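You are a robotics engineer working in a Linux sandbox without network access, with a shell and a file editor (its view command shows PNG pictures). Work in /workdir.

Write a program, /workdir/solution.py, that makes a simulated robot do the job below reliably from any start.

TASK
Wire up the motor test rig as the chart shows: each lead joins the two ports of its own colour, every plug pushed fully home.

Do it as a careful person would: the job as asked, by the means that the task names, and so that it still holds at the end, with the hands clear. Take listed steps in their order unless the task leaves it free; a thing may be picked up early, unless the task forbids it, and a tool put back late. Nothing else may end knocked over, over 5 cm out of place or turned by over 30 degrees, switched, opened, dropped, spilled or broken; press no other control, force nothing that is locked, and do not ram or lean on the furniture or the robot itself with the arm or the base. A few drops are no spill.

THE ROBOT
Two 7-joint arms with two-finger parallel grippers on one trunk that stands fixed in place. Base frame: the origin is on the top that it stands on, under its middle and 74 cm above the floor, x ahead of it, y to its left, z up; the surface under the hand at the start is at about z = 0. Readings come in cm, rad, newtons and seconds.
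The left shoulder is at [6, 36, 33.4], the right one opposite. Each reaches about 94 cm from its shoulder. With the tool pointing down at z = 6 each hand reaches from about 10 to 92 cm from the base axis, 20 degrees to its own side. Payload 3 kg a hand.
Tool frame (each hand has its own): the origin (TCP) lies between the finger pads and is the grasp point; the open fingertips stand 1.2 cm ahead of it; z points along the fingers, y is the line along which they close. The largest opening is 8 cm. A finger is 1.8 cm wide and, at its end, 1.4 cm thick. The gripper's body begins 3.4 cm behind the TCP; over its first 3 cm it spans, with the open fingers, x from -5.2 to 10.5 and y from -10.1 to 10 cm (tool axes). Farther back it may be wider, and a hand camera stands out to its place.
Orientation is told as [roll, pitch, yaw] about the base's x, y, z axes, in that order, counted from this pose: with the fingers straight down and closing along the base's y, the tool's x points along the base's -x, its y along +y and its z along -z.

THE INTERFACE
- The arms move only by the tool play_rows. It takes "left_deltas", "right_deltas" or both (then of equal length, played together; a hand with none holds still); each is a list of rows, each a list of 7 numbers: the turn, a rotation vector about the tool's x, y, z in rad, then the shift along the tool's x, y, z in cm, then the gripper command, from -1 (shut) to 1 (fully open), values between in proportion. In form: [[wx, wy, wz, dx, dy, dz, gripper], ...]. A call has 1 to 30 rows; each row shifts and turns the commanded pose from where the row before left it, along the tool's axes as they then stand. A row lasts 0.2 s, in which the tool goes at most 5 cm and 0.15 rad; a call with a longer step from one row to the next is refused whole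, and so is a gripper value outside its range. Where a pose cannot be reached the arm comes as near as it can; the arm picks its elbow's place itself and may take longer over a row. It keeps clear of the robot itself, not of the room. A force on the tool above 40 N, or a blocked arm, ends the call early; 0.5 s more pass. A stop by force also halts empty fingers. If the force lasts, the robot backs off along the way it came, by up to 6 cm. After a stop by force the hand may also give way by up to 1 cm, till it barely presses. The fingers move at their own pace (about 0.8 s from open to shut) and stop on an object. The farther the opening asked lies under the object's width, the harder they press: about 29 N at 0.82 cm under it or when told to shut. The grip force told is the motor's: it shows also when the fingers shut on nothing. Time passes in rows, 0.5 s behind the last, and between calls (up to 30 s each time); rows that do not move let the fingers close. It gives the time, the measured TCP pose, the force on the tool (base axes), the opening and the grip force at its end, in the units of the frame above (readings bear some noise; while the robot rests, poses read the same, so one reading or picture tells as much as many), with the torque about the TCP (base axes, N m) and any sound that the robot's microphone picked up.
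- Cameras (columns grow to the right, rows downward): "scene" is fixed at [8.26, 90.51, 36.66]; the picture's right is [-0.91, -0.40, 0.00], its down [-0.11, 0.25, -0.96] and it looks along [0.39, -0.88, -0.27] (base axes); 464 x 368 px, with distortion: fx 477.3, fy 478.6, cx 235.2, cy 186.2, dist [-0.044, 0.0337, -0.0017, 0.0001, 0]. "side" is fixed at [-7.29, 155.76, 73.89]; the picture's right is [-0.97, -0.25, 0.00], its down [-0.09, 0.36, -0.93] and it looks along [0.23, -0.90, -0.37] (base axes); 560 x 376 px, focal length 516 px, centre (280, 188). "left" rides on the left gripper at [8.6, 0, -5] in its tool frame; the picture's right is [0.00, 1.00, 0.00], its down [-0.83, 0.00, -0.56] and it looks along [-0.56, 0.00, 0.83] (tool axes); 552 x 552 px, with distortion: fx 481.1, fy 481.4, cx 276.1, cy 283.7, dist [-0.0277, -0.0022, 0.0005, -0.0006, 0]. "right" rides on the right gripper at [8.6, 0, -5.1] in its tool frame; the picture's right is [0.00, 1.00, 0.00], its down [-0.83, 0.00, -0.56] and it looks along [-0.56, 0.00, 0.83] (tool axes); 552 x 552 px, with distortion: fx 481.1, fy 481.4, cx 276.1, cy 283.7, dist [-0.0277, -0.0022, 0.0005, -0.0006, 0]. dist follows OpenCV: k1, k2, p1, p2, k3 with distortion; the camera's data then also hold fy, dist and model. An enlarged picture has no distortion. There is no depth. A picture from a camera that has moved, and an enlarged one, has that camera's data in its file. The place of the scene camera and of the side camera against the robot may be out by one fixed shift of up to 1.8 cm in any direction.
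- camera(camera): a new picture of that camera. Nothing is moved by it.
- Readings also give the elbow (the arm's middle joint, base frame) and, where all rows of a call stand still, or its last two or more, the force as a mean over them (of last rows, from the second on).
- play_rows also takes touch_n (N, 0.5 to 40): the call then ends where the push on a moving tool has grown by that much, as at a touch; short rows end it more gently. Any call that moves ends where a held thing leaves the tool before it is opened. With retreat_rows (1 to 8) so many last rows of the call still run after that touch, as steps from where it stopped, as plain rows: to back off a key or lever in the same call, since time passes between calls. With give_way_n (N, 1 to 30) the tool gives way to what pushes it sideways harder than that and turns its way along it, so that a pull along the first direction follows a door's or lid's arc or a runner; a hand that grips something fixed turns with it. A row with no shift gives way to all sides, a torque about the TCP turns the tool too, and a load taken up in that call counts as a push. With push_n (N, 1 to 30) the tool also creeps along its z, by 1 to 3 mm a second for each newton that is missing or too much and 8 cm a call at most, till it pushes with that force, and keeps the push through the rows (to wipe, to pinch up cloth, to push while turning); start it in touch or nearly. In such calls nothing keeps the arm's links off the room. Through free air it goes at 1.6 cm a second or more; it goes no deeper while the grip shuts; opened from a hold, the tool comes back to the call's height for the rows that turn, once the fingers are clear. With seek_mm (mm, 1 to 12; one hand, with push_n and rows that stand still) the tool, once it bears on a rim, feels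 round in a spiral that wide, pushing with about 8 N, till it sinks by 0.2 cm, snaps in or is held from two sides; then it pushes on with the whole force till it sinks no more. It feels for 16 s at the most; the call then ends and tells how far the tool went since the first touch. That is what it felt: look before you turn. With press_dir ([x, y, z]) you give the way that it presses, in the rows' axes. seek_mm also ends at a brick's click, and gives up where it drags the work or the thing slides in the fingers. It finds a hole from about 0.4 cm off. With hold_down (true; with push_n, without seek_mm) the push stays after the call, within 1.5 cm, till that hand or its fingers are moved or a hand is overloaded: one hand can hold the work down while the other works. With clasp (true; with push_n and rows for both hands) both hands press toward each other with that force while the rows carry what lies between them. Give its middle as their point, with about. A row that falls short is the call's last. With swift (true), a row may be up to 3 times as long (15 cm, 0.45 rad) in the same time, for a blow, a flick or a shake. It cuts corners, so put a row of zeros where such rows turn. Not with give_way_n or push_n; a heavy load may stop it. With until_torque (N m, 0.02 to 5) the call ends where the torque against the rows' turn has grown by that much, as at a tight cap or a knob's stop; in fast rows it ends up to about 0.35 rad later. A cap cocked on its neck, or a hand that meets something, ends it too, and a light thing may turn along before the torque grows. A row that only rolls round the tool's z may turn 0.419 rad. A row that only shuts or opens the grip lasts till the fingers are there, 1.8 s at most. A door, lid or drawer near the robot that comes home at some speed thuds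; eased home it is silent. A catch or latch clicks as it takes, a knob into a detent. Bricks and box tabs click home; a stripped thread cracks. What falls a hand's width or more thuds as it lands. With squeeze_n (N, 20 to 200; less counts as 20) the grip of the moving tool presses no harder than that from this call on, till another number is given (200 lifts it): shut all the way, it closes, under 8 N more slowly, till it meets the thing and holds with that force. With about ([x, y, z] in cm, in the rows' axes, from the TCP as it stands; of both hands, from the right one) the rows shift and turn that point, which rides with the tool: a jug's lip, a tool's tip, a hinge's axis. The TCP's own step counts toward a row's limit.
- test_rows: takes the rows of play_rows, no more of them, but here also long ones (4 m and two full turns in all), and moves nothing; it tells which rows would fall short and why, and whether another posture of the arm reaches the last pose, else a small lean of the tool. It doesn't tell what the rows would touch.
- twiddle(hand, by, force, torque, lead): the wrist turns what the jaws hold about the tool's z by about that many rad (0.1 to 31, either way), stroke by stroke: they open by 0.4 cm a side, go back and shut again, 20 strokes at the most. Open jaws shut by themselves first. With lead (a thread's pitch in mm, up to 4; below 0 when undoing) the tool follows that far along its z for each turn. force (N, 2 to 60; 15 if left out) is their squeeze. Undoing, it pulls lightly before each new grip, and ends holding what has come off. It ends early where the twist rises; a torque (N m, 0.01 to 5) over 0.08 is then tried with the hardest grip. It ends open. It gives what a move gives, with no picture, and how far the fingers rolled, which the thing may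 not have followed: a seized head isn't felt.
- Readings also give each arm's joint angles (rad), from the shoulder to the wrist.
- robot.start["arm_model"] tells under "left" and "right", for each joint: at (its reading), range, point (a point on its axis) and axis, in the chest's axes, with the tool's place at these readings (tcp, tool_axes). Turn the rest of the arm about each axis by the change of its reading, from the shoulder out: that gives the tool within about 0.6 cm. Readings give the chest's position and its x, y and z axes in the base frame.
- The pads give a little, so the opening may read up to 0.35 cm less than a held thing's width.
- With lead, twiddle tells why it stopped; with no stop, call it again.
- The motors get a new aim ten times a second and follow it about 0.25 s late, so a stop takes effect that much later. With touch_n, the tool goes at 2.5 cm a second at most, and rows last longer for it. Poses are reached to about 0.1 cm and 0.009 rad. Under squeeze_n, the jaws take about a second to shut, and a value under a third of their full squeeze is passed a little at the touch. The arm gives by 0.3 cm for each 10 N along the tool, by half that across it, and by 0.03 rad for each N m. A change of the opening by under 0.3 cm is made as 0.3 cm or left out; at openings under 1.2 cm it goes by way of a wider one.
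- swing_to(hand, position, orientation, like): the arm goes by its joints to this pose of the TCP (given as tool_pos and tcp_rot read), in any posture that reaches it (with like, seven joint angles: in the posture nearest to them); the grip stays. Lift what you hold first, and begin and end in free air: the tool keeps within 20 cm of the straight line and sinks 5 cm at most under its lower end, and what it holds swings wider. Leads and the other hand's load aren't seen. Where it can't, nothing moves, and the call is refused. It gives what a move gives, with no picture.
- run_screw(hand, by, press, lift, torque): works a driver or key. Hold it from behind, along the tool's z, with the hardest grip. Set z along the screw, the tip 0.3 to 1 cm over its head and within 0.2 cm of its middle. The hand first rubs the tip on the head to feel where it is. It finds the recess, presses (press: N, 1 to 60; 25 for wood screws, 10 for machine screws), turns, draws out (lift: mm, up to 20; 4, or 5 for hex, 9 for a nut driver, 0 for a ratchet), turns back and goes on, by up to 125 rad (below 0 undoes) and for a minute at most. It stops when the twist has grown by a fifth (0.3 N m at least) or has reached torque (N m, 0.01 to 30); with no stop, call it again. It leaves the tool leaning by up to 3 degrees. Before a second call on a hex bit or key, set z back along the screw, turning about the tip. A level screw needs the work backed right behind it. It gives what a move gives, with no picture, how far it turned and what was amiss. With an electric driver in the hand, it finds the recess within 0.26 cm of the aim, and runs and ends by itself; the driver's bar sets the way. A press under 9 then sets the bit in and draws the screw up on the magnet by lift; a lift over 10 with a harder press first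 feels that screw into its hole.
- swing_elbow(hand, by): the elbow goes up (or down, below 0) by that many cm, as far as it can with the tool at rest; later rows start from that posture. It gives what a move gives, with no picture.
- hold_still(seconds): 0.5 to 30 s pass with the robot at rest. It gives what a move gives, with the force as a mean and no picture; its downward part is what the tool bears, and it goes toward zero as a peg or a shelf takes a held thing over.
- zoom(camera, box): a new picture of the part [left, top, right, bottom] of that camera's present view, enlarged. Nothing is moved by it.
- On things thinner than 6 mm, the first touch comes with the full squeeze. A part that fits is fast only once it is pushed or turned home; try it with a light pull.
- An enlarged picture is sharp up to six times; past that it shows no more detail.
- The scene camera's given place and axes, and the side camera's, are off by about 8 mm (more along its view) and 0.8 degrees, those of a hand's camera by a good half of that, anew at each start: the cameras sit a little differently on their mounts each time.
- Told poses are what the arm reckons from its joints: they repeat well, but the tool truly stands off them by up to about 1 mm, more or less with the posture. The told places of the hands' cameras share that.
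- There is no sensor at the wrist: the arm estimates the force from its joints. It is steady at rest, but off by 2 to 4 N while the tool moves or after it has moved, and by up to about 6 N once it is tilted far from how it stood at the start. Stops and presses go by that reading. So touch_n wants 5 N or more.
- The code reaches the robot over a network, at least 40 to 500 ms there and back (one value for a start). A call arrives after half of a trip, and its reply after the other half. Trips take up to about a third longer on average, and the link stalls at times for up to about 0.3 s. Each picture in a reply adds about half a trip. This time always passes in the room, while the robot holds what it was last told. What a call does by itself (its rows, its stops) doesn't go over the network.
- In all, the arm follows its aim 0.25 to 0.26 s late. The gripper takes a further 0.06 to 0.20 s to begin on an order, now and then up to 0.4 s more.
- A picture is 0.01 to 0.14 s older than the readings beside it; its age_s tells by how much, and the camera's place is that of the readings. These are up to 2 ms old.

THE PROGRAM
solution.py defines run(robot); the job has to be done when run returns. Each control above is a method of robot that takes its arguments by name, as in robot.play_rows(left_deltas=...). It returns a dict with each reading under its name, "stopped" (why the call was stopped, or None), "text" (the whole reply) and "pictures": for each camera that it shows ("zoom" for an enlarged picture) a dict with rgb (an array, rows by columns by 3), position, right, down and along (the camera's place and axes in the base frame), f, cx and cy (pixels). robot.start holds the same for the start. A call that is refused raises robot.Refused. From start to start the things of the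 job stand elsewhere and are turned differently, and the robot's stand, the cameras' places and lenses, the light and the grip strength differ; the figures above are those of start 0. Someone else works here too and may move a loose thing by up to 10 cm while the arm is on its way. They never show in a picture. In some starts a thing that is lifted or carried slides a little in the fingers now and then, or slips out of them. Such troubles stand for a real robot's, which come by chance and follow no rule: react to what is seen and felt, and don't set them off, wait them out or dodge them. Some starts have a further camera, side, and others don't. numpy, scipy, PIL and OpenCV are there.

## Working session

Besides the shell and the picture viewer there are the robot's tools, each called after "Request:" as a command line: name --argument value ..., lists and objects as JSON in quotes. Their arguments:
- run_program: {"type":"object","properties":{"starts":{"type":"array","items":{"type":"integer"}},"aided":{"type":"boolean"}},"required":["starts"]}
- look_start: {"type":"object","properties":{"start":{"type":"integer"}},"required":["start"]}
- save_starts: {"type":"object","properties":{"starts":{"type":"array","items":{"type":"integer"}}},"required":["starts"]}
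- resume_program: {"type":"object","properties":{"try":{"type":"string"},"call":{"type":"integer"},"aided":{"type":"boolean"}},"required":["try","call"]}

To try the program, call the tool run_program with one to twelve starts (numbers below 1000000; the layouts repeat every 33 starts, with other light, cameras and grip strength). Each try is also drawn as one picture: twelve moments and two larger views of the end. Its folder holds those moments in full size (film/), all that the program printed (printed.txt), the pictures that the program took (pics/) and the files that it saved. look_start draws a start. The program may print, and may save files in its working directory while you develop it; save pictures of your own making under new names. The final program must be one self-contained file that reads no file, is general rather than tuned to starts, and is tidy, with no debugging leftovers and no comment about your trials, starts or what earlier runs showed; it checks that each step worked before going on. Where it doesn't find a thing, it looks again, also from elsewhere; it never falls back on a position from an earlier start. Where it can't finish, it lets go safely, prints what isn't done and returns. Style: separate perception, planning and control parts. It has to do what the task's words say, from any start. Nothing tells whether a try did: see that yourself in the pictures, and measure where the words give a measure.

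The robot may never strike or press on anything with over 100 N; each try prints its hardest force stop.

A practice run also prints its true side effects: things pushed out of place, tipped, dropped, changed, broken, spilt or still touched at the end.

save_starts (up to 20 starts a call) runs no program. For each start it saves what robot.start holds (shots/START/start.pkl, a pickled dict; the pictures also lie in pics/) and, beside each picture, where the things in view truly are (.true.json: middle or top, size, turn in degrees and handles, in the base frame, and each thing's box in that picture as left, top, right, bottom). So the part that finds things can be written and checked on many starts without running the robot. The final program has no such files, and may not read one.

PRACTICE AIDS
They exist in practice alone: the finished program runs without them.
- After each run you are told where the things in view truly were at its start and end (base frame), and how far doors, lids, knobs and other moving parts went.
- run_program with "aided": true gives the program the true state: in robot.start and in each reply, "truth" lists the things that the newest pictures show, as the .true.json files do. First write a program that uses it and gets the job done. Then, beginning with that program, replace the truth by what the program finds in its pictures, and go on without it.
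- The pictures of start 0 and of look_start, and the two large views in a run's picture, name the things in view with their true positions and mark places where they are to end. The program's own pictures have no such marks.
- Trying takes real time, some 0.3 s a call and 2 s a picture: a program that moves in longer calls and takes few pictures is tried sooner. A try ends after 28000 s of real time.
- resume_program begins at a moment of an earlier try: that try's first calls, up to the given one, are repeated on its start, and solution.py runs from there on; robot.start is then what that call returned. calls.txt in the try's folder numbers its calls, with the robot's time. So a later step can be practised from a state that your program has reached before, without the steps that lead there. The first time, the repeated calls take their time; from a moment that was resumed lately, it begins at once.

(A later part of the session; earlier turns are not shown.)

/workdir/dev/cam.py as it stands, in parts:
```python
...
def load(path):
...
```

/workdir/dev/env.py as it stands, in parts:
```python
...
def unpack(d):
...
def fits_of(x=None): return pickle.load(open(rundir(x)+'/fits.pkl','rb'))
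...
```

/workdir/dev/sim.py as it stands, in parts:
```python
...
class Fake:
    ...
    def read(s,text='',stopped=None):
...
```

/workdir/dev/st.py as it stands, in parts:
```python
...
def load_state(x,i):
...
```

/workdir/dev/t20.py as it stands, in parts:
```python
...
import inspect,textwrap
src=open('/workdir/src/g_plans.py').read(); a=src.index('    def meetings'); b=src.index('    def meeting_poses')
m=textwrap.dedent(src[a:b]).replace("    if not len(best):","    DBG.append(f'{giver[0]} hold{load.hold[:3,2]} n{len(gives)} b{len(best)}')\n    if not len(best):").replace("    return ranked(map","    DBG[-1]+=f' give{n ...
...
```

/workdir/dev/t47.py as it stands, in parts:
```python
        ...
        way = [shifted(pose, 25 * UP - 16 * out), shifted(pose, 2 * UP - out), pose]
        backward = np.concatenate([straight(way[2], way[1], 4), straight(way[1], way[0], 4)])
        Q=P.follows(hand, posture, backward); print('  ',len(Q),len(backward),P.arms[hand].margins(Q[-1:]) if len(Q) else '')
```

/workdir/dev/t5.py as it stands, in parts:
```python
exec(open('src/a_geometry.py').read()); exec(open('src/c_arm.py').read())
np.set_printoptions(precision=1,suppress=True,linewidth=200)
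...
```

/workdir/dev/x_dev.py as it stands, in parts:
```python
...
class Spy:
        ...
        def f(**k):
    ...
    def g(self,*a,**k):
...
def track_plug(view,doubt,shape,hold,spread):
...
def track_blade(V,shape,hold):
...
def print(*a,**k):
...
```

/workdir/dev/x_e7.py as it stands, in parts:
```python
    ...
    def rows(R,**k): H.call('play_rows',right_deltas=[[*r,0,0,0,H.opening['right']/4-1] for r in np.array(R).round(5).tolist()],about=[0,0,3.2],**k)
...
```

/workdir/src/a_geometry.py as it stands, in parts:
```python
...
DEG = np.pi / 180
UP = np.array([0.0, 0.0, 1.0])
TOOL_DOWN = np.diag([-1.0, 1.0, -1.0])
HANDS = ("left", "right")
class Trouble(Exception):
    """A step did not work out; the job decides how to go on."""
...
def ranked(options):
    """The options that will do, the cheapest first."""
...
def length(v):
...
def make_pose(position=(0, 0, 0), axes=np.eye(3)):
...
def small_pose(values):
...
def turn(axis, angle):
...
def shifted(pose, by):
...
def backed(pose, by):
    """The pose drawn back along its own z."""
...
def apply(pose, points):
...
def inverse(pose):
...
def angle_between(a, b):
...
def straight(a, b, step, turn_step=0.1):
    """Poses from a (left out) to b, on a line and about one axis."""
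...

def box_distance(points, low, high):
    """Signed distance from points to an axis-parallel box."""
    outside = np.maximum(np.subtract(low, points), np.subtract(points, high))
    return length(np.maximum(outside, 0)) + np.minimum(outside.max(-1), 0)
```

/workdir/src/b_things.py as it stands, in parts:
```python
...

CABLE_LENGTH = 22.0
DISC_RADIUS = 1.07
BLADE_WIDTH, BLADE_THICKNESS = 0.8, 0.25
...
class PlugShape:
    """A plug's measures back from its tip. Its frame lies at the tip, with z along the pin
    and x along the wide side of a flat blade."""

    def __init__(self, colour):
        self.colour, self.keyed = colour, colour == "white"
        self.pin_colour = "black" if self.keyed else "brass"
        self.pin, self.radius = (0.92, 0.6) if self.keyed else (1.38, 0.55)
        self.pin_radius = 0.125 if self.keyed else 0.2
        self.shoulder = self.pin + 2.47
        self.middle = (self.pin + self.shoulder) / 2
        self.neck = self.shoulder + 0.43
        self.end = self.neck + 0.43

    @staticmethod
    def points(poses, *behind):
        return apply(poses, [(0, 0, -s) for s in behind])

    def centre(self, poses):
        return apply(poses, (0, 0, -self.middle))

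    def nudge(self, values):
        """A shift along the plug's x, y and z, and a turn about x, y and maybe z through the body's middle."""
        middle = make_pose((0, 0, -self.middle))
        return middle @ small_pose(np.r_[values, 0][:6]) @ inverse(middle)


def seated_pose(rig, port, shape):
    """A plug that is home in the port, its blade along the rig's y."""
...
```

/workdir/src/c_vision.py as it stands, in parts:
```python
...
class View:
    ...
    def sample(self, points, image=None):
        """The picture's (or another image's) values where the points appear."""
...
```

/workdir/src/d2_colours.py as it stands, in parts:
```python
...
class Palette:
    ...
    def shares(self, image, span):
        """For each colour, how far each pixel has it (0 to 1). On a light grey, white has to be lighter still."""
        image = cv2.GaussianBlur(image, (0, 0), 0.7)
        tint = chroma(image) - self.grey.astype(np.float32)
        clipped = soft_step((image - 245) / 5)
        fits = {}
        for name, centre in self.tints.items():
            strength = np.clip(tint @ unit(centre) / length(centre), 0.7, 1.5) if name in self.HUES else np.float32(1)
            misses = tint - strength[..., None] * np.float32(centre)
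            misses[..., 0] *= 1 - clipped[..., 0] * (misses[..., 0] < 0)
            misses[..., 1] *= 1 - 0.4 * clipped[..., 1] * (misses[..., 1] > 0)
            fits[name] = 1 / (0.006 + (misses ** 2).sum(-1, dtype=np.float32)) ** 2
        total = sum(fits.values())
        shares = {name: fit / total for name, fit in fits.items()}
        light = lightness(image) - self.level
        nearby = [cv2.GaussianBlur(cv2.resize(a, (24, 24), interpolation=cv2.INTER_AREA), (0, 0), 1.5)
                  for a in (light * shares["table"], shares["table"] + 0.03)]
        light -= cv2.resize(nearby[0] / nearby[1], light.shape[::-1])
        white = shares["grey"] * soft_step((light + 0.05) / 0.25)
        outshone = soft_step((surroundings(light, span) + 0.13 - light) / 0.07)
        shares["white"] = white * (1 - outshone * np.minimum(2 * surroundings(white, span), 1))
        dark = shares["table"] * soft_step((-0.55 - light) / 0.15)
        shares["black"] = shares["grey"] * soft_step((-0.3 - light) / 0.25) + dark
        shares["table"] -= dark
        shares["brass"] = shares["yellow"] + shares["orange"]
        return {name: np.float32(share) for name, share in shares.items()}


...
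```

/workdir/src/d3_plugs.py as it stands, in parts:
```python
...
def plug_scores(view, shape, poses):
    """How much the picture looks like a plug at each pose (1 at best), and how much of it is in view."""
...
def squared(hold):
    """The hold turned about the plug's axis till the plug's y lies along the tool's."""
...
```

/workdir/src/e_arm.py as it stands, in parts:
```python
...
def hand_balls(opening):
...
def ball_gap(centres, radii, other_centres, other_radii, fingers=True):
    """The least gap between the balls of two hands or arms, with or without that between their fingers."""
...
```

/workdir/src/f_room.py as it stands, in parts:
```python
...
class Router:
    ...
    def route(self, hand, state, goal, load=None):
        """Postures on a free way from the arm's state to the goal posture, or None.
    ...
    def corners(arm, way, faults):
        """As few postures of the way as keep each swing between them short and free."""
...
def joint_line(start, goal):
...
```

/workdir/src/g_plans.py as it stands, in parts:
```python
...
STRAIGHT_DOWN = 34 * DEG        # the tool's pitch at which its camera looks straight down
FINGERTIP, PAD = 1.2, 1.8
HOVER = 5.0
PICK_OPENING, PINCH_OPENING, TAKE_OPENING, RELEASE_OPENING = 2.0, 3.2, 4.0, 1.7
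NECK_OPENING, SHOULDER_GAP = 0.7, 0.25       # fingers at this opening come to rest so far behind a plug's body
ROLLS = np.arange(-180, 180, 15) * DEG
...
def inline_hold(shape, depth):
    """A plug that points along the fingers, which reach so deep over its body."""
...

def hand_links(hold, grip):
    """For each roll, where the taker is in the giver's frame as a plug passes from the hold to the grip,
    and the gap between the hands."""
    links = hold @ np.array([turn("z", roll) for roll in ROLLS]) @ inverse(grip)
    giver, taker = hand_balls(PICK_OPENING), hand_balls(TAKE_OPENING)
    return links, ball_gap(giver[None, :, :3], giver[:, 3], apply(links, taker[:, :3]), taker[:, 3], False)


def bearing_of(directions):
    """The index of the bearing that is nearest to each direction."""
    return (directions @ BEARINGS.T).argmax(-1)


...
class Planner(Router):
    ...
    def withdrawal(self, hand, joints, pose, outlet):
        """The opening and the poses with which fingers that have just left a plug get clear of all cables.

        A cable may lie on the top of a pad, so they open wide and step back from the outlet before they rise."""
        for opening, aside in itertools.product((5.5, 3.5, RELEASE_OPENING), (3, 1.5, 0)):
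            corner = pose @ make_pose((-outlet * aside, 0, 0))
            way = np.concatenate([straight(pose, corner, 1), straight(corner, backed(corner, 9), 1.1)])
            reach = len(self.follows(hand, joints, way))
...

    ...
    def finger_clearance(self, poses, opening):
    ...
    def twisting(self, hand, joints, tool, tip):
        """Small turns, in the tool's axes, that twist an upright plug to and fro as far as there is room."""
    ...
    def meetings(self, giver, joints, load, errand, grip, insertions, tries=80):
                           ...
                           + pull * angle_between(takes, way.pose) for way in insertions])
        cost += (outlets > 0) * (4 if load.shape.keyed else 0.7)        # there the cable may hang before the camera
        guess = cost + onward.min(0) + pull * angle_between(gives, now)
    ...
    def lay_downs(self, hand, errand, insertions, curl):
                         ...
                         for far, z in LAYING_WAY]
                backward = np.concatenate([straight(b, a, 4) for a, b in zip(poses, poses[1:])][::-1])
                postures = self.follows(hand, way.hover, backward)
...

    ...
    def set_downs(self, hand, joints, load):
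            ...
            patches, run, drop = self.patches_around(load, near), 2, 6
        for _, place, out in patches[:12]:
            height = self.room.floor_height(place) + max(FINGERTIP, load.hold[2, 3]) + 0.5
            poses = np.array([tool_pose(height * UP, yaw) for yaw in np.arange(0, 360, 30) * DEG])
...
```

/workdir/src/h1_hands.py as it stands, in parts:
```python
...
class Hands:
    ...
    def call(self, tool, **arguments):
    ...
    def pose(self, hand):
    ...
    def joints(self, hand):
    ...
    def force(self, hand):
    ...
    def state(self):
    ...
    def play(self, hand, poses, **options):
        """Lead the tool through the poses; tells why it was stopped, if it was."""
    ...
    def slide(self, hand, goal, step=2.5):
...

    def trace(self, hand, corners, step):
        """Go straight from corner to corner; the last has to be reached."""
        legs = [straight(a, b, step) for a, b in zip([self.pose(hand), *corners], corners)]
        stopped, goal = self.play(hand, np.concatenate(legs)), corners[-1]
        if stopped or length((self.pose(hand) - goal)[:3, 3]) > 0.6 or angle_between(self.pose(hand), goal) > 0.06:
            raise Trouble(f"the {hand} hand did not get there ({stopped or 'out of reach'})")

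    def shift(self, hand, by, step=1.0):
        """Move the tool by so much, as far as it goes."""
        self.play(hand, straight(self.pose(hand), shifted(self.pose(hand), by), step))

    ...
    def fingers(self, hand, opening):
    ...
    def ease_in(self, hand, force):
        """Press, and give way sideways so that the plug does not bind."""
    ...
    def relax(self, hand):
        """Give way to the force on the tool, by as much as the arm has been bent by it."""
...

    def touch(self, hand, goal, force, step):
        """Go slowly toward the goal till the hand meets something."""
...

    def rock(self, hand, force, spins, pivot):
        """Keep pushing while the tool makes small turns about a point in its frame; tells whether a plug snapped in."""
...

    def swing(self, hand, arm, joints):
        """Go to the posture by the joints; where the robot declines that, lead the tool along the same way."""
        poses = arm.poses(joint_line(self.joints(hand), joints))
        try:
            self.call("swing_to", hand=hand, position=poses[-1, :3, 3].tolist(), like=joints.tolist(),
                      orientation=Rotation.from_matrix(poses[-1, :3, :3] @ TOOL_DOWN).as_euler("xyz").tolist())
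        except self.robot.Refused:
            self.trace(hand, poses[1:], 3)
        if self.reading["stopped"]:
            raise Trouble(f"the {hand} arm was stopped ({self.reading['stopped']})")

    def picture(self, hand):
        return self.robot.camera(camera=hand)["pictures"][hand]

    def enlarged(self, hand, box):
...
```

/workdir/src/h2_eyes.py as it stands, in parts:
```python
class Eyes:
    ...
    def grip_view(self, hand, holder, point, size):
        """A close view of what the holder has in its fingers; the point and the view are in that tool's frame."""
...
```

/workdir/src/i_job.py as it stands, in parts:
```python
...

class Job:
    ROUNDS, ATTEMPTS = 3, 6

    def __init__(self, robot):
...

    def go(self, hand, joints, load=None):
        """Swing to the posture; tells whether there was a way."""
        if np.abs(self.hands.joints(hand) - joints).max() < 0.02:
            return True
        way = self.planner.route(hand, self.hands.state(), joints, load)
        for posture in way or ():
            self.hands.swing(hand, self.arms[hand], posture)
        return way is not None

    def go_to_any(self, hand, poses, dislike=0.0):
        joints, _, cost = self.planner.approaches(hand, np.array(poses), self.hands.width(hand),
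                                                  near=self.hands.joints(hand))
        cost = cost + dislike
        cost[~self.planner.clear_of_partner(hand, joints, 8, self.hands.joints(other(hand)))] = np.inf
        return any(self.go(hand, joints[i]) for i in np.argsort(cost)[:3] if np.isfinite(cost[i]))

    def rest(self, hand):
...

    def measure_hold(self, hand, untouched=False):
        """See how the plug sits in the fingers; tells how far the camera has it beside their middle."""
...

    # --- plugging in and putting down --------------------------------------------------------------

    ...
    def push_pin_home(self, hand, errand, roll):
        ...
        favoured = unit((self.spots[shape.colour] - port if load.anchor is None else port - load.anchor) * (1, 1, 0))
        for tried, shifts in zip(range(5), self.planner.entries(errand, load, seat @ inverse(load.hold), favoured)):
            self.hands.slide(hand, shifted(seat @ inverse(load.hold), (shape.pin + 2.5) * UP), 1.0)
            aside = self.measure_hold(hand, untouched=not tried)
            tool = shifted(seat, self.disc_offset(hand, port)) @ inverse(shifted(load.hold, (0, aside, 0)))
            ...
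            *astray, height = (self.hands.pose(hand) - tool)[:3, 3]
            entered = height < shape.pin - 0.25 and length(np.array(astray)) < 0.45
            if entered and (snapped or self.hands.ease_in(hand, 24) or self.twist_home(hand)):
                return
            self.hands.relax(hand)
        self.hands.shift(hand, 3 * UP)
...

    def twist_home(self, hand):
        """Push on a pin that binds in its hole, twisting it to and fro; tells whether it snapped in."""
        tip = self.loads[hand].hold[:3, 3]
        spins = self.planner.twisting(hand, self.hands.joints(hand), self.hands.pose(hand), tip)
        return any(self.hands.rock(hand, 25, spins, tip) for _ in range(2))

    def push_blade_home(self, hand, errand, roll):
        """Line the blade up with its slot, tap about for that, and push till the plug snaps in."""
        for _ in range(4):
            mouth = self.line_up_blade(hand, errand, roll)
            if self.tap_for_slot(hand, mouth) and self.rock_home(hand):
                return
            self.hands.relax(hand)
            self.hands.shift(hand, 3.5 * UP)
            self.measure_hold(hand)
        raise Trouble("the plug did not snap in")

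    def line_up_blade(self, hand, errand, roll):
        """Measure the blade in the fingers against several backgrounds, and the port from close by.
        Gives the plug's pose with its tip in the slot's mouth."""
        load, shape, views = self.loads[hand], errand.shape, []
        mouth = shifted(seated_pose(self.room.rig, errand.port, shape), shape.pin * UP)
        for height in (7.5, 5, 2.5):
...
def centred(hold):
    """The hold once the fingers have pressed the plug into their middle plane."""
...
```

View /workdir/dev/a.png

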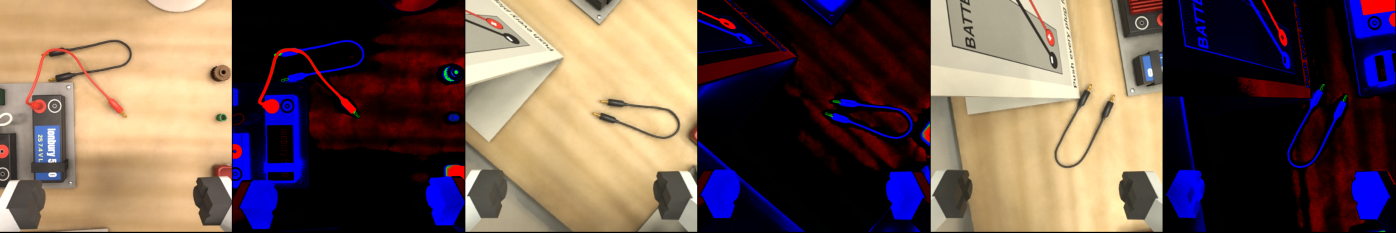

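```bash
cd /workdir && python3 dev/t.py 073_start6 447 16 0 | grep -v swin | cut -c1-150;  python3 dev/t.py 073_start6 735 20 0 | grep -v "swin\|zoom" | cut -c1-150; python3 dev/q.py 073_start6:434,435,443,444,473-475,718,719,724,725,730,731,757-759
```

```text
> push_pin_home right orange>5 .
 #433 t721 play r [24.93 0.28 8.8 ] [0 2 0] w 1.05 F [-2. 1. 2.]
> measure_hold right
 #434 zoom r
 fit 33 hold orange tip [0.11 0.04 3.67] tilt [-1. -0.] abs 0 moved [0.15 0.05 0.01] [0.03 -0. ] roll 0 fit 0.65
 #435 zoom r
 disc [0.09 0.07 0. ]
 #436 t723 play r [24.93 0.28 6.92] [0 2 0] w 1.05 F [-1. -1. 0.]
 #437 t734 play r [24.61 0.32 5.62] [0 2 0] w 1.05 F [-0. -1. 0.] {'push_n': 10, 'seek_mm': 4} sank
 #438 t736 play r [24.69 0.36 5.39] [-1 2 -1] w 1.05 F [1. -1. 23.] {'push_n': 24, 'give_way_n': 2}
> twist_home right
 #439 t739 play r [24.88 0.31 5.01] [0 2 -1] w 1.04 F [4. -6. 25.] {'push_n': 25}
 #440 t743 play r [24.83 0.29 4.99] [0 1 -1] w 1.04 F [2. -4. 25.] {'push_n': 25}
 #441 t744 play r [24.82 0.26 5.01] [0 1 -1] w 1.05 F [5. 6. 3.]
 #442 t745 play r [24.64 0.1 8.69] [-1 3 0] w 1.05 F [-2. -1. -0.]
> measure_hold right
 #443 zoom r
 fit 34 hold orange tip [0.38 -0.04 3.66] tilt [4. -0.] abs 0 moved [0.17 -0.02 -0.1 ] [0.12 -0.01] roll 0 fit 0.58
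 #444 zoom r
 disc [0.13 0.03 0. ]
 #445 t751 play r [25.11 0.45 6.76] [0 -4 0] w 1.05 F [-2. 1. -1.]
 #446 t768 play r [24.97 0.51 5.82] [0 -5 -2] w 1.05 F [-0. -3. 8.] {'push_n': 10, 'seek_mm': 4}
 #447 t770 play r [24.7 0.55 5.6 ] [0 -5 -1] w 1.05 F [-3. -1. 22.] {'push_n': 24, 'give_way_n': 2}
> twist_home right
 fit 55 hold red tip [-0.11 -0.01 3.65] tilt [-2. 0.] abs 0 moved [-0.04 -0.02 -0.1 ] [-0.03 0. ] roll 0 fit 0.68
> plug_in right red>7
> push_pin_home right red>7 .
 #717 t1261 play r [26.27 6.84 8.8 ] [0 1 -30] w 1.14 F [-0. -0. 0.]
> measure_hold right
 fit 56 hold red tip [0.17 0. 3.62] tilt [5. -0.] abs 0 moved [-0.01 0. -0.02] [0.11 -0. ] roll 0 fit 0.74
 disc [0.08 -0.05 0. ]
 #720 t1264 play r [26.04 6.95 6.65] [0 -5 -30] w 1.14 F [-1. 0. 1.]
 #721 t1277 play r [25.8 7.29 6.23] [-1 -5 -30] w 1.0 F [-0. -2. 2.] {'push_n': 10, 'seek_mm': 4} sank
 #722 t1278 play r [25.8 7.29 6.23] [-1 -5 -30] w 1.0 F [0. -2. 2.]
 #723 t1279 play r [26. 6.97 8.79] [0 -5 -30] w 1.02 F [-1. 1. 1.]
> measure_hold right
 fit 57 hold red tip [0.54 -0.06 3.68] tilt [5. -0.] abs 0 moved [0.37 -0.03 0.09] [-0. -0.01] roll 0 fit 0.76
 disc [0.07 -0.04 0. ]
 #726 t1284 play r [26.55 6.81 6.85] [0 -5 -30] w 1.0 F [-2. 0. 1.]
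 #727 t1292 play r [25.79 7.68 4.15] [0 -7 -31] w 1.0 F [-2. 2. 0.] {'push_n': 10, 'seek_mm': 4} sank
 #728 t1292 play r [25.76 7.68 4.16] [0 -7 -31] w 1.0 F [-2. 1. 0.]
 #729 t1294 play r [26.37 6.73 8.82] [0 -5 -30] w 1.0 F [-3. 0. -0.]
> measure_hold right
 fit 58 hold red tip [0.3 -0.05 3.54] tilt [3. 0.] abs 0 moved [-0.17 -0.06 -0.16] [-0.02 0. ] roll 0 fit 0.61
 disc [0.06 -0.05 0. ]
 #732 t1296 play r [26.33 6.91 6.59] [0 -3 -30] w 1.0 F [-1. 0. 0.]
 #733 t1314 play r [26.04 6.81 4.99] [0 -3 -31] w 1.0 F [-1. -1. 7.] {'push_n': 10, 'seek_mm': 4}
 #734 t1317 play r [26.04 6.9 4.91] [-1 -3 -31] w 1.0 F [0. 0. 23.] {'push_n': 24, 'give_way_n': 2}
> twist_home right
 #735 t1320 play r [26.06 6.98 4.93] [-1 -3 -31] w 1.0 F [-1. 3. 24.] {'push_n': 25}
```

View /workdir/dev/a.png

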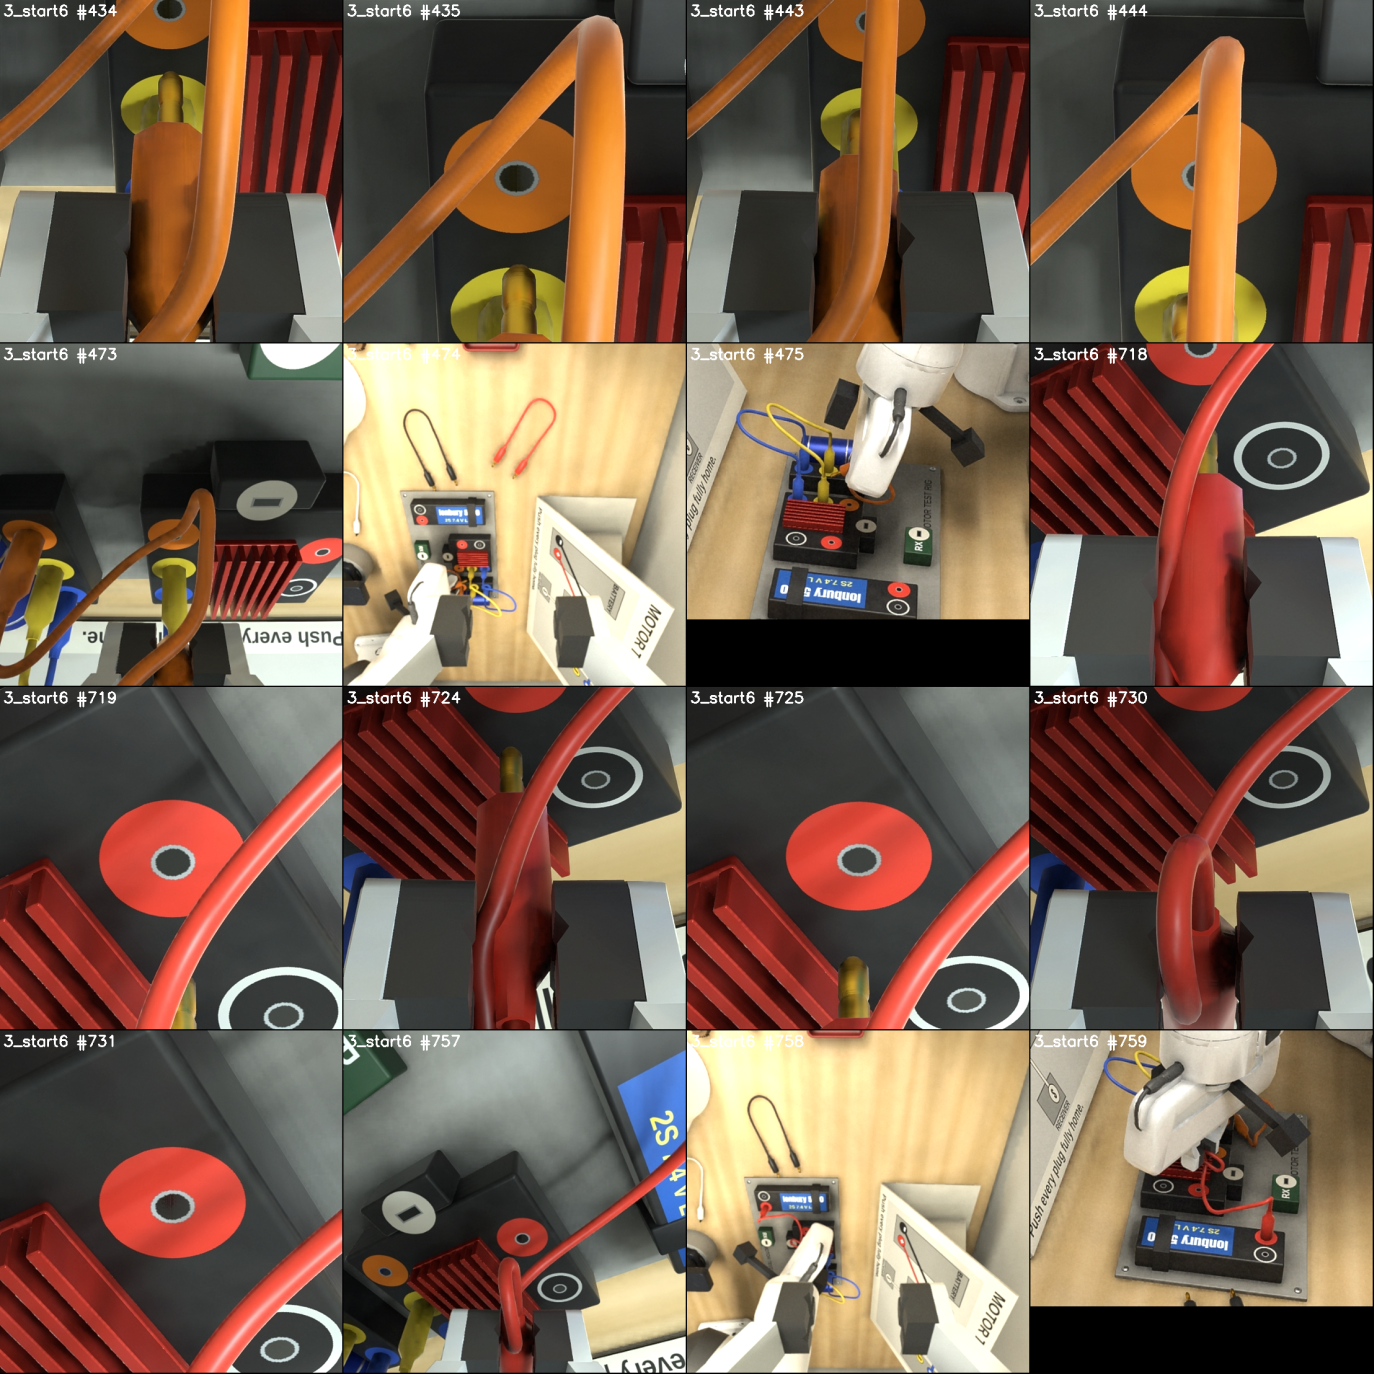

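```bash
cd /workdir && cat > dev/t49.py <<'E'
exec(open('/workdir/dev/st.py').read().split('if __name__')[0])
S,P,sh=load_state('073_start15',0)
for port,seated in ((0,()),(1,(0,3)),(2,(0,3,1,4)),(5,(0,1,2,3,4)),(7,(8,)),(6,(7,8)),(11,(10,))):
  P.room.seated={p:np.zeros(3) for p in seated}
  for depth in (1.3,1.0,.72,.4):
    seat=seated_pose(P.room.rig,port,sh); T=np.array([seat@turn('z',r)@inverse(inline_hold(sh,depth)) for r in np.arange(90,270,15)*DEG])
    if port in (0,1,2) or depth==1.3: print(port,depth,'open',P.finger_clearance(T,1.7).round(1),'slid',P.finger_clearance(shifted(T,-.4*UP),1.1).round(1))
print(np.round(np.arctan2(-T[:,0,1],T[:,1,1])/DEG))
E
python3 dev/t49.py
```

```text
0 1.3 open [-0.3 -0.3 -0.3 -0.3 -0.3 -0.1  0.3  0.1 -0.2 -0.3 -0.3 -0.3] slid [-0.7 -0.7 -0.7 -0.6 -0.4 -0.1  0.3 -0.  -0.4 -0.6 -0.7 -0.7]
0 1.0 open [0.  0.  0.  0.  0.  0.1 0.4 0.2 0.  0.  0.  0. ] slid [-0.4 -0.4 -0.4 -0.4 -0.4 -0.1  0.3 -0.  -0.4 -0.4 -0.4 -0.4]
0 0.72 open [0.3 0.3 0.3 0.3 0.3 0.3 0.6 0.4 0.3 0.3 0.3 0.3] slid [-0.1 -0.1 -0.1 -0.1 -0.1  0.   0.4  0.1 -0.1 -0.1 -0.1 -0.1]
0 0.4 open [0.6 0.6 0.6 0.6 0.6 0.6 0.8 0.7 0.6 0.6 0.6 0.6] slid [0.2 0.2 0.2 0.2 0.2 0.3 0.5 0.3 0.2 0.2 0.2 0.2]
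1 1.3 open [-0.3 -0.3 -0.3 -0.3 -0.3 -0.3 -0.4 -0.3 -0.3 -0.3 -0.3 -0.3] slid [-0.7 -0.7 -0.7 -0.6 -0.4 -0.3 -0.4 -0.3 -0.4 -0.6 -0.7 -0.7]
1 1.0 open [ 0.   0.   0.   0.   0.  -0.3 -0.4 -0.3  0.   0.   0.   0. ] slid [-0.4 -0.4 -0.4 -0.4 -0.4 -0.1 -0.1 -0.1 -0.4 -0.4 -0.4 -0.4]
1 0.72 open [ 0.3  0.3  0.3  0.3  0.  -0.2 -0.4 -0.2  0.   0.3  0.3  0.3] slid [-0.1 -0.1 -0.1 -0.1 -0.1  0.  -0.1  0.  -0.1 -0.1 -0.1 -0.1]
1 0.4 open [ 0.6  0.6  0.6  0.5  0.  -0.1 -0.2 -0.1  0.   0.5  0.6  0.6] slid [ 0.2  0.2  0.2  0.2  0.2  0.  -0.1  0.   0.2  0.2  0.2  0.2]
2 1.3 open [-0.3 -0.4 -0.4 -0.3  0.  -0.3 -0.4 -0.3 -0.3 -0.3 -0.4 -0.5] slid [-0.7 -0.7 -0.4 -0.2 -0.  -0.3 -0.4 -0.3 -0.4 -0.6 -0.7 -0.6]
2 1.0 open [-0.2 -0.4 -0.4 -0.3  0.  -0.3 -0.4 -0.3  0.  -0.  -0.4 -0.4] slid [-0.4 -0.4 -0.4 -0.1 -0.  -0.  -0.1 -0.1 -0.4 -0.4 -0.4 -0.6]
2 0.72 open [-0.1 -0.1 -0.1 -0.1  0.  -0.2 -0.4 -0.2  0.   0.1 -0.1 -0.1] slid [-0.2 -0.4 -0.4 -0.1 -0.   0.  -0.1  0.  -0.1 -0.1 -0.2 -0.5]
2 0.4 open [ 0.2  0.2  0.2  0.2  0.  -0.1 -0.2 -0.1  0.   0.3  0.2  0.2] slid [-0.1 -0.2 -0.2 -0.1  0.   0.  -0.1  0.   0.2 -0.1 -0.1 -0.2]
5 1.3 open [ 0.6  0.6  0.6  0.5  0.  -0.3 -0.4 -0.3  0.   0.5  0.7  0.6] slid [ 0.2  0.2  0.2  0.2  0.  -0.3 -0.4 -0.3  0.   0.4  0.4  0.2]
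7 1.3 open [0.6 0.6 0.6 0.6 0.6 0.7 0.9 0.7 0.6 0.6 0.6 0.6] slid [0.2 0.2 0.2 0.2 0.2 0.5 0.7 0.4 0.2 0.2 0.2 0.2]
6 1.3 open [0.6 0.6 0.6 0.6 0.6 0.4 0.3 0.4 0.6 0.6 0.6 0.6] slid [0.2 0.2 0.2 0.2 0.2 0.3 0.2 0.3 0.2 0.2 0.2 0.2]
11 1.3 open [-0.8 -0.6 -0.3  0.2  0.6  0.9  1.   0.9  0.6  0.2 -0.3 -0.6] slid [-0.6 -0.5 -0.2  0.2  0.5  0.6  0.6  0.6  0.5  0.2 -0.2 -0.5]
[-179.  166.  151.  136.  121.  106.   91.   76.   61.   46.   31.   16.]
```

```bash
cd /workdir && cat > dev/t50.py <<'E'
exec(open('/workdir/dev/env.py').read())
import copy
R=pickle.load(open('dev/t46.pkl','rb')); cache={}; rows=[]; ims=[]
for r,i,first,row in R:
    if first: continue
    F=cache.setdefault(r,None) or cache.__setitem__(r,fits_of(r)) or cache[r]; f=F[i]; v=unpack(f['views'][0]); sh=PlugShape(f['colour']); g=squared(f['guess'])
    s2=copy.copy(sh); s2.middle=(g[2,3]-1.2+sh.shoulder)/2
    p,fit=track_plug(v,.03,s2,g,(.08,.1,.35,.01,.15))
    pts=sh.points(p,*np.linspace(.15,1,6)); pin=v.sample(pts,v.shares['brass']).mean()
    T=[t for t in f['views'][0]['tools'].values() if t[1]<1.5][0][0]; est=np.degrees(np.arccos(-(T@centred(p))[2,2]))
    rows.append((row[0][5],round(est),round(fit,2),round(float(pin),2),round(plug_scores(v,sh,p[None])[0][0],2),f'{r[2:3]}.{r[9:]}:{i}',f['colour'][:2]))
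for r in sorted(rows): print(*r,end=' | ')
E
python3 dev/t50.py
```

```text
0 1 0.92 0.83 0.73 1.14:67 re | 1 1 0.74 0.99 0.8 1.6:102 ye | 1 1 0.86 0.99 0.79 1.14:24 or | 1 2 0.8 0.82 0.59 1.6:93 ye | 1 2 0.87 0.83 0.73 1.14:40 bl | 1 2 0.88 0.99 0.79 1.14:23 or | 1 3 0.75 0.99 0.69 1.15:53 ye | 1 3 0.85 0.33 0.53 1.3:135 bl | 1 3 0.9 0.98 0.15 1.12:53 bl | 1 4 0.73 1.0 0.76 1.15:54 ye | 1 6 0.81 1.0 0.79 1.15:55 ye | 1 8 0.78 1.0 0.73 1.15:52 ye | 2 1 0.88 0.83 0.73 1.12:32 bl | 2 2 0.81 0.84 0.26 3.3:68 bl | 2 3 0.86 0.82 0.66 1.3:136 bl | 2 4 0.73 0.82 0.13 3.6:57 re | 2 4 0.76 1.0 0.59 3.6:38 or | 2 4 0.81 0.98 0.71 1.6:92 ye | 2 9 0.82 0.99 0.78 1.6:94 ye | 2 10 0.62 0.5 0.46 3.6:34 or | 3 0 0.7 0.31 0.45 1.15:94 re | 3 1 0.73 0.99 0.79 3.15:25 or | 3 2 0.86 1.0 0.79 3.15:26 or | 3 4 0.87 0.99 0.14 1.14:56 bl | 3 4 0.91 0.99 0.73 1.1:74 re | 3 10 0.61 1.0 0.53 1.6:100 ye | 4 3 0.85 0.83 0.72 1.6:114 re | 4 5 0.88 0.99 0.64 1.6:95 ye | 5 7 0.69 1.0 0.65 1.6:22 or | 7 7 0.89 0.83 0.66 1.14:73 re | 12 6 0.69 0.33 0.57 1.4:92 re | 12 20 0.46 1.0 0.63 1.6:101 ye | 13 2 0.63 0.01 0.15 1.4:94 re | 14 15 0.88 1.0 0.67 3.15:27 or | 15 1 0.66 0.0 0.48 1.4:93 re | 16 7 0.75 1.0 0.58 3.4:30 or | 16 11 0.84 0.99 0.8 1.3:138 bl | 17 8 0.8 0.99 0.79 3.15:28 or | 17 8 0.9 1.0 0.61 1.3:137 bl | 18 15 0.74 0.83 0.08 3.1:64 bl | 20 4 0.79 0.49 0.62 1.4:104 re | 26 4 0.61 0.0 0.2 1.4:95 re | 45 9 0.59 1.0 0.13 3.6:35 or | 51 11 0.54 1.0 0.11 3.6:36 or | 55 10 0.62 1.0 0.48 1.6:23 or | 56 6 0.38 0.02 0.27 1.1:68 re | 57 1 0.62 1.0 0.5 3.6:37 or | 68 14 0.58 1.0 0.17 3.4:31 or | 70 5 0.62 1.0 0.32 1.6:24 or | 73 6 0.69 0.0 0.15 1.6:25 or | 
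```

```bash
cd /workdir && cat > dev/t51.py <<'E'
exec(open('/workdir/dev/env.py').read())
from multiprocessing import Pool
import copy
VAR=[(None,(.25,.1,.25,.01,.1)),(1,(.15,.1,.15,.01,.05)),(1,(.12,.1,.12,.01,.03)),(1,(.1,.1,.2,.01,.05)),(1,(.2,.1,.1,.01,.05))]
def job(r):
  F=fits_of(r[5:]); R=[]
  for i,f in enumerate(F):
    if f['kind']!='hold' or f['colour']=='white' or F[i-1]['kind']!='hold' or F[i-2]['kind']!='over': continue
    d=f['views'][0]; sh=PlugShape(f['colour']); best=None
    for h in HANDS:
        T=d['tools'][h][0]; c=apply(T,(0,0,1.6))
        for t in d['truth'] or []:
            if t['name']==sh.colour+' plug' and length(c-t['centre'])<1.5: best=T,t
    if not best: continue
    T,t=best; v=unpack(d); v0=unpack(F[i-1]['views'][0]); g=squared(F[i-1]['guess'])
    def ev(p,fit):
        W=T@centred(p); return [np.degrees(np.arccos(-W[2,2]))-t['tilt'],fit,*((t['centre']-apply(T@p,(0,0,-sh.end/2)))@T[:3,:3]),t['tilt']]
    s2=copy.copy(sh); s2.middle=(g[2,3]-1.2+sh.shoulder)/2; row=[]
    for k,sp in VAR:
        p,fit=track_plug(v0,.03,s2 if k else sh,g,sp); p=centred(p); row.append(ev(p,fit)); row.append(ev(*track_plug(v,.03,s2,p,(.02,.1,.1,.01,.04))))
    R.append((r[5:],i,row))
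  return R
if __name__=='__main__':
    R=sum(Pool(4).map(job,sorted(glob.glob('runs/061*')+glob.glob('runs/073*'))),[])
    A=np.array([r[2] for r in R]); print(len(A))
    for k in range(2*len(VAR)):
        e=np.abs(A[:,k,0]); x=np.abs(A[:,k,2]-np.median(A[:,k,2])); z=np.abs(A[:,k,4]-.1)
        print(f'{str(VAR[k//2]):40}',k%2,'tilt>2',(e>2).sum(),'>3',(e>3).sum(),'>5',(e>5).sum(),'mean',e.mean().round(2),'x>.2',(x>.2).sum(),x.mean().round(3),'z>.25',(z>.25).sum(),'fit',A[:,k,1].mean().round(3))
    print([(r[0],r[1],np.round(r[2][3],1).tolist()) for r in R if abs(r[2][3][0])>3])
E
python3 dev/t51.py
```

```text
176
(None, (0.25, 0.1, 0.25, 0.01, 0.1))     0 tilt>2 21 >3 12 >5 3 mean 1.11 x>.2 18 0.107 z>.25 3 fit 0.862
(None, (0.25, 0.1, 0.25, 0.01, 0.1))     1 tilt>2 16 >3 7 >5 3 mean 1.0 x>.2 18 0.103 z>.25 6 fit 0.846
(1, (0.15, 0.1, 0.15, 0.01, 0.05))       0 tilt>2 22 >3 12 >5 3 mean 1.23 x>.2 22 0.106 z>.25 2 fit 0.863
(1, (0.15, 0.1, 0.15, 0.01, 0.05))       1 tilt>2 19 >3 9 >5 2 mean 1.0 x>.2 17 0.099 z>.25 4 fit 0.845
(1, (0.12, 0.1, 0.12, 0.01, 0.03))       0 tilt>2 47 >3 20 >5 5 mean 1.62 x>.2 21 0.105 z>.25 2 fit 0.861
(1, (0.12, 0.1, 0.12, 0.01, 0.03))       1 tilt>2 25 >3 15 >5 2 mean 1.12 x>.2 18 0.099 z>.25 4 fit 0.843
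(1, (0.1, 0.1, 0.2, 0.01, 0.05))         0 tilt>2 22 >3 13 >5 3 mean 1.23 x>.2 17 0.101 z>.25 2 fit 0.864
(1, (0.1, 0.1, 0.2, 0.01, 0.05))         1 tilt>2 18 >3 8 >5 2 mean 1.0 x>.2 13 0.095 z>.25 5 fit 0.845
(1, (0.2, 0.1, 0.1, 0.01, 0.05))         0 tilt>2 21 >3 11 >5 2 mean 1.2 x>.2 31 0.122 z>.25 4 fit 0.863
(1, (0.2, 0.1, 0.1, 0.01, 0.05))         1 tilt>2 20 >3 8 >5 2 mean 1.01 x>.2 24 0.115 z>.25 8 fit 0.843
[('061_start1', 67, [-3.3, 0.8, 0.1, -0.0, 0.1, 4.0]), ('061_start14', 50, [3.6, 0.8, 0.1, 0.0, 0.2, 10.0]), ('061_start3', 40, [-5.5, 0.4, -0.8, 0.1, 0.1, 14.0]), ('061_start4', 49, [-4.2, 0.8, 0.1, 0.1, -0.1, 5.0]), ('061_start6', 35, [-3.4, 0.9, 0.0, 0.0, 0.1, 4.0]), ('061_start6', 46, [-18.8, 0.7, -0.1, 0.1, 0.5, 24.0]), ('073_start1', 34, [3.0, 0.8, -0.0, 0.1, 0.1, 1.0]), ('073_start4', 14, [-4.7, 0.9, 0.0, 0.1, 0.0, 9.0]), ('073_start4', 72, [3.5, 0.9, -0.0, 0.1, 0.1, 0.0])]
```

```bash
cd /workdir && cat > dev/sub.py <<'E'
def sub(f,a,b):
    f='/workdir/src/'+f; s=open(f).read(); assert s.count(a)==1,(f,a[:60],s.count(a)); open(f,'w').write(s.replace(a,b))
def between(f,a,z,b):
    f='/workdir/src/'+f; s=open(f).read(); assert s.count(a)==1,(f,a,s.count(a)); i=s.index(a); j=s.index(z,i+len(a)); open(f,'w').write(s[:i]+b+s[j:])
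E
python3 - <<'E'
exec(open('/workdir/dev/sub.py').read())
sub('d2_colours.py','misses[..., 0] *= 1 - clipped[..., 0] * (misses[..., 0] < 0)','misses[..., 0] += clipped[..., 0] * np.clip(-misses[..., 0], 0, 0.25)')
sub('b_things.py','''    and x along the wide side of a flat blade."""

    def __init__(self, colour):''','''    and x along the wide side of a flat blade. It turns about its middle, or where fingers have it in the hold."""

    def __init__(self, colour, hold=None):''')
sub('b_things.py','''        self.end = self.neck + 0.43
''','''        self.end = self.neck + 0.43
        self.pivot = self.middle if hold is None else (hold[2, 3] - FINGERTIP + self.shoulder) / 2
''')
sub('b_things.py','''        """A shift along the plug's x, y and z, and a turn about x, y and maybe z through the body's middle."""
        middle = make_pose((0, 0, -self.middle))
        return middle @ small_pose(np.r_[values, 0][:6]) @ inverse(middle)''','''        """A shift along the plug's x, y and z, and a turn about x, y and maybe z through the pivot."""
        pivot = make_pose((0, 0, -self.pivot))
        return pivot @ small_pose(np.r_[values, 0][:6]) @ inverse(pivot)''')
sub('g_plans.py','FINGERTIP, PAD = 1.2, 1.8\n','')
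sub('b_things.py','CABLE_LENGTH = 22.0\n','FINGERTIP, PAD = 1.2, 1.8\nCABLE_LENGTH = 22.0\n')
between('g_plans.py','def hand_links','def bearing_of','''def hand_links(hold, grip):
    """For each roll, where the taker is in the giver's frame as a plug passes from the hold to the grip,
    and the least gap between the hands as the one comes and the other goes."""
    links = hold @ np.array([turn("z", roll) for roll in ROLLS]) @ inverse(grip)
    giver, taker = hand_balls(PICK_OPENING), hand_balls(TAKE_OPENING)
    stages = [backed(links, back) for back in (0, 2, 4)] + [shifted(links, back * UP) for back in (1.5, 3, HOVER)]
    return links, np.min([ball_gap(giver[None, :, :3], giver[:, 3], apply(stage, taker[:, :3]), taker[:, 3], False)
                          for stage in stages], 0)


''')
sub('g_plans.py','(4 if load.shape.keyed else 0.7)        #','(4 if load.shape.keyed else 2)          #')
sub('g_plans.py','''        for _, place, out in patches[:12]:
            height''','''        shoulder = self.arms[hand].points[0] * (1, 1, 0)
        patches = [(cost + 0.5 * max(ELBOW_ROOM - min(length(place - np.outer((0, run), out) - shoulder)), 0), place, out)
                   for cost, place, out in patches]
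        for _, place, out in ranked(patches)[:40]:
            height''')
sub('g_plans.py','HOVER = 5.0\n','HOVER = 5.0\nELBOW_ROOM = 35.0               # an upright tool cannot come nearer to its own shoulder\n')
between('h1_hands.py','    def swing(','    def picture','''    def swing(self, hand, arm, joints):
        """Go to the posture by the joints; where the robot declines that, lead the tool along the same way.
        Tells whether the arm came to about that posture."""
        poses = arm.poses(joint_line(self.joints(hand), joints))
        try:
            self.call("swing_to", hand=hand, position=poses[-1, :3, 3].tolist(), like=joints.tolist(),
                      orientation=Rotation.from_matrix(poses[-1, :3, :3] @ TOOL_DOWN).as_euler("xyz").tolist())
        except self.robot.Refused:
            self.play(hand, chained([self.pose(hand), *poses[1:]], 3))
        if self.reading["stopped"]:
            raise Trouble(f"the {hand} arm was stopped ({self.reading['stopped']})")
        return self.is_at(hand, poses[-1]) and np.abs(self.joints(hand) - joints).max() < 0.3

''')
between('h1_hands.py','    def trace(','    def shift','''    def trace(self, hand, corners, step):
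        """Go straight from corner to corner; the last has to be reached."""
        stopped = self.play(hand, chained([self.pose(hand), *corners], step))
        if stopped or not self.is_at(hand, corners[-1]):
            raise Trouble(f"the {hand} hand did not get there ({stopped or 'out of reach'})")

    def is_at(self, hand, pose):
        return length((self.pose(hand) - pose)[:3, 3]) < 0.6 and angle_between(self.pose(hand), pose) < 0.06

''')
sub('h1_hands.py','''    def touch(self''','''    def is_caught(self, hand):
        """Whether what the hand holds resists small moves to both sides."""
        across, forces = self.pose(hand)[:3, 1], []
        for by in (0.3, -0.6, 0.3):
            self.shift(hand, by * across, 0.15)
            forces.append(self.force(hand) @ across)
        return forces[1] - forces[0] > 12

    def touch(self''')
sub('a_geometry.py','''def box_distance''','''def chained(corners, step):
    """Poses from the first corner (left out) straight through all the others."""
    return np.concatenate([straight(a, b, step) for a, b in zip(corners, corners[1:])])


def box_distance''')
sub('g_plans.py','way = np.concatenate([straight(pose, corner, 1), straight(corner, backed(corner, 9), 1.1)])','way = chained([pose, corner, backed(corner, 9)], 1.1)')
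sub('g_plans.py','backward = np.concatenate([straight(b, a, 4) for a, b in zip(poses, poses[1:])][::-1])','backward = chained(poses[::-1], 4)')
sub('g_plans.py','backward = np.concatenate([straight(way[2], way[1], 4), straight(way[1], way[0], 4)])','backward = chained(way[::-1], 4)')
between('i_job.py','    def go(self','    def go_to_any','''    def go(self, hand, joints, load=None):
        """Swing to the posture, planning anew where the arm leaves its way; tells whether it got there."""
        arm = self.arms[hand]
        if np.abs(self.hands.joints(hand) - joints).max() < 0.02:
            return True
        for _ in range(3):
            way = self.planner.route(hand, self.hands.state(), joints, load)
            if way is None:
                break
            if all(self.hands.swing(hand, arm, posture) for posture in way):
                return True
            if self.hands.is_at(hand, arm.poses(joints[None])[0]):
                return True
        return False

''')
between('i_job.py','    def measure_hold','    # --- plugging in and','''    def measure_hold(self, hand, spread=TAKEN, least_fit=0.25):
        """See how the plug sits in the fingers; tells how far the camera has it beside their middle."""
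        load, shape = self.loads[hand], self.loads[hand].shape
        view = self.eyes.grip_view(hand, hand, shape.points(load.hold, 1.8)[0], 5)
        hold, fit = track_plug(view, 0.03, PlugShape(shape.colour, load.hold), load.hold, spread)
        if shape.keyed:
            blade, blade_fit = track_blade([view], shape, hold)
            hold, fit = (blade, blade_fit) if blade_fit > 0.6 else (hold, fit)
        hold = hold if fit > 0.4 else load.hold
        if fit < least_fit or hold[2, 2] < np.cos(20 * DEG):
            raise Trouble("the plug sits badly in the fingers")
        load.hold = centred(hold)
        return hold[1, 3]

''')
sub('i_job.py','''

class Job:''','''
# How far a plug may be off its hold (as in PlugShape.nudge) once it has been taken, carried, or pushed.
TAKEN, CARRIED, PUSHED = (0.15, 0.1, 0.2, 0.01, 0.08), (0.02, 0.1, 0.1, 0.01, 0.04), (0.08, 0.1, 0.35, 0.01, 0.15)


class Job:''')
sub('i_job.py','zip(range(5), self.planner.entries','zip(range(4), self.planner.entries')
sub('i_job.py','aside = self.measure_hold(hand, untouched=not tried)','aside = self.measure_hold(hand, PUSHED, 0.66) if tried else self.measure_hold(hand, CARRIED)')
sub('i_job.py','''            entered = height < shape.pin - 0.25 and length(np.array(astray)) < 0.45
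            if entered and (snapped or self.hands.ease_in(hand, 24) or self.twist_home(hand)):
                return
''','''            if -0.2 < height < shape.pin - 0.25 and length(np.array(astray)) < 0.45:
                if snapped or self.twist_home(hand) or self.grip_anew(hand, seat) and self.twist_home(hand):
                    return
''')
between('i_job.py','    def twist_home','    def push_blade_home','''    def twist_home(self, hand):
        """Push on a pin that has entered its hole, twisting it to and fro if it binds; tells whether it snapped in."""
        if self.hands.ease_in(hand, 24):
            return True
        tip = self.loads[hand].hold[:3, 3]
        spins = self.planner.twisting(hand, self.hands.joints(hand), self.hands.pose(hand), tip)
        return any(self.hands.rock(hand, 25, spins, tip) for _ in range(2))

    def grip_anew(self, hand, seat):
        """Take a plug that has slid in the fingers straight again; tells whether it stood in its hole for that."""
        load = self.loads[hand]
        self.hands.relax(hand)
        if not self.hands.is_caught(hand):
            return False
        load.hold = make_pose(load.hold[2, 3] * UP)
        home = seat @ inverse(load.hold)
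        self.hands.fingers(hand, RELEASE_OPENING)
        self.hands.slide(hand, shifted(home, max((self.hands.pose(hand) - home)[2, 3], 0.3) * UP), 0.3)
        self.hands.fingers(hand, 0)
        return True

''')
sub('i_job.py','''            self.hands.shift(hand, 3.5 * UP)
            self.measure_hold(hand)''','''            self.hands.shift(hand, 3.5 * UP)
            self.measure_hold(hand, PUSHED)''')
E
python3 dev/t47.py 2>&1 | sed -n 2,5p; python3 dev/t.py 073_start6 548 14 0 | cut -c1-140
```

```text
[ 41.89 -33.8   29.97] [ 41.89 -17.8    4.97] True
[21.89  9.8  29.97] [21.89 -6.2   4.97] True
[ 42.   -14.23  29.97] [ 42.   -30.23   4.97] True
[18.   17.77 29.97] [18.    1.77  4.97] True
 #534 t933 swin l [37. 36.99 44.1 ] [0 0 -90] w 5.98 F [0. 0. 0.]
TROUBLE orange lead: no loose plug was found
> recover
> set_down left
> set_down right
> check_ports
 #535 t934 play l [37.01 36.96 44.02] [0 0 -90] w 7.97 F [0. 1. 0.]
 #536 t937 swin l [32.58 14.38 33.87] [0 0 -48] w 7.97 F [0. 0. 0.]
 #537 t939 swin l [16.67 4.13 22.05] [0 0 0] w 7.97 F [1. -0. -0.]
 #538 camera l
 #539 t942 swin l [22.79 8.56 22.26] [0 0 -63] w 7.97 F [1. -3. -0.]
 #540 t944 swin l [25.66 11.58 22.03] [0 0 -100] w 7.97 F [2. -1. -0.]
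 #541 camera l
 #542 t946 swin l [37.02 37. 44.07] [0 0 -90] w 7.97 F [2. -0. -1.]
 port 0 [0.03 0.64]
 port 3 [-0. 0.58]
 port 1 [0.14 0.73]
 port 4 [0.18 0.73]
 port 2 [0.2 0.59]
> wire white
> connect white>9
> pick_up white>9
> choose_pick white>9
 #543 t949 swin l [25.2 10.1 30.61] [-21 20 -64] w 7.97 F [1. -0. 0.]
 #544 t950 swin l [7.4 4.75 23.58] [0 46 -40] w 7.97 F [1. 0. 1.]
 #545 camera l
 #546 zoom l
 #547 zoom l
 fit 39 rest white [0.24 10.69 0.6 ] slope 0 moved [-0. -0.07 0.12] [-0. -0.01] roll 0 fit 0.89
 no useful pick; picks: 0 state 3
 fit 40 rest white [4.47 9.44 0.6 ] slope 0 moved [-0. -0.05 0.09] [-0. -0.02] roll 0 fit 0.9
 no useful pick; picks: 0 state 4
> rearrange white>9 .
> pinch_up white>9 . .
 #548 t955 play l [7.45 4.75 23.61] [0 46 -40] w 3.5 F [1. 0. 1.]
TROUBLE white lead: there is no way to the lead
 SNAP recover
```

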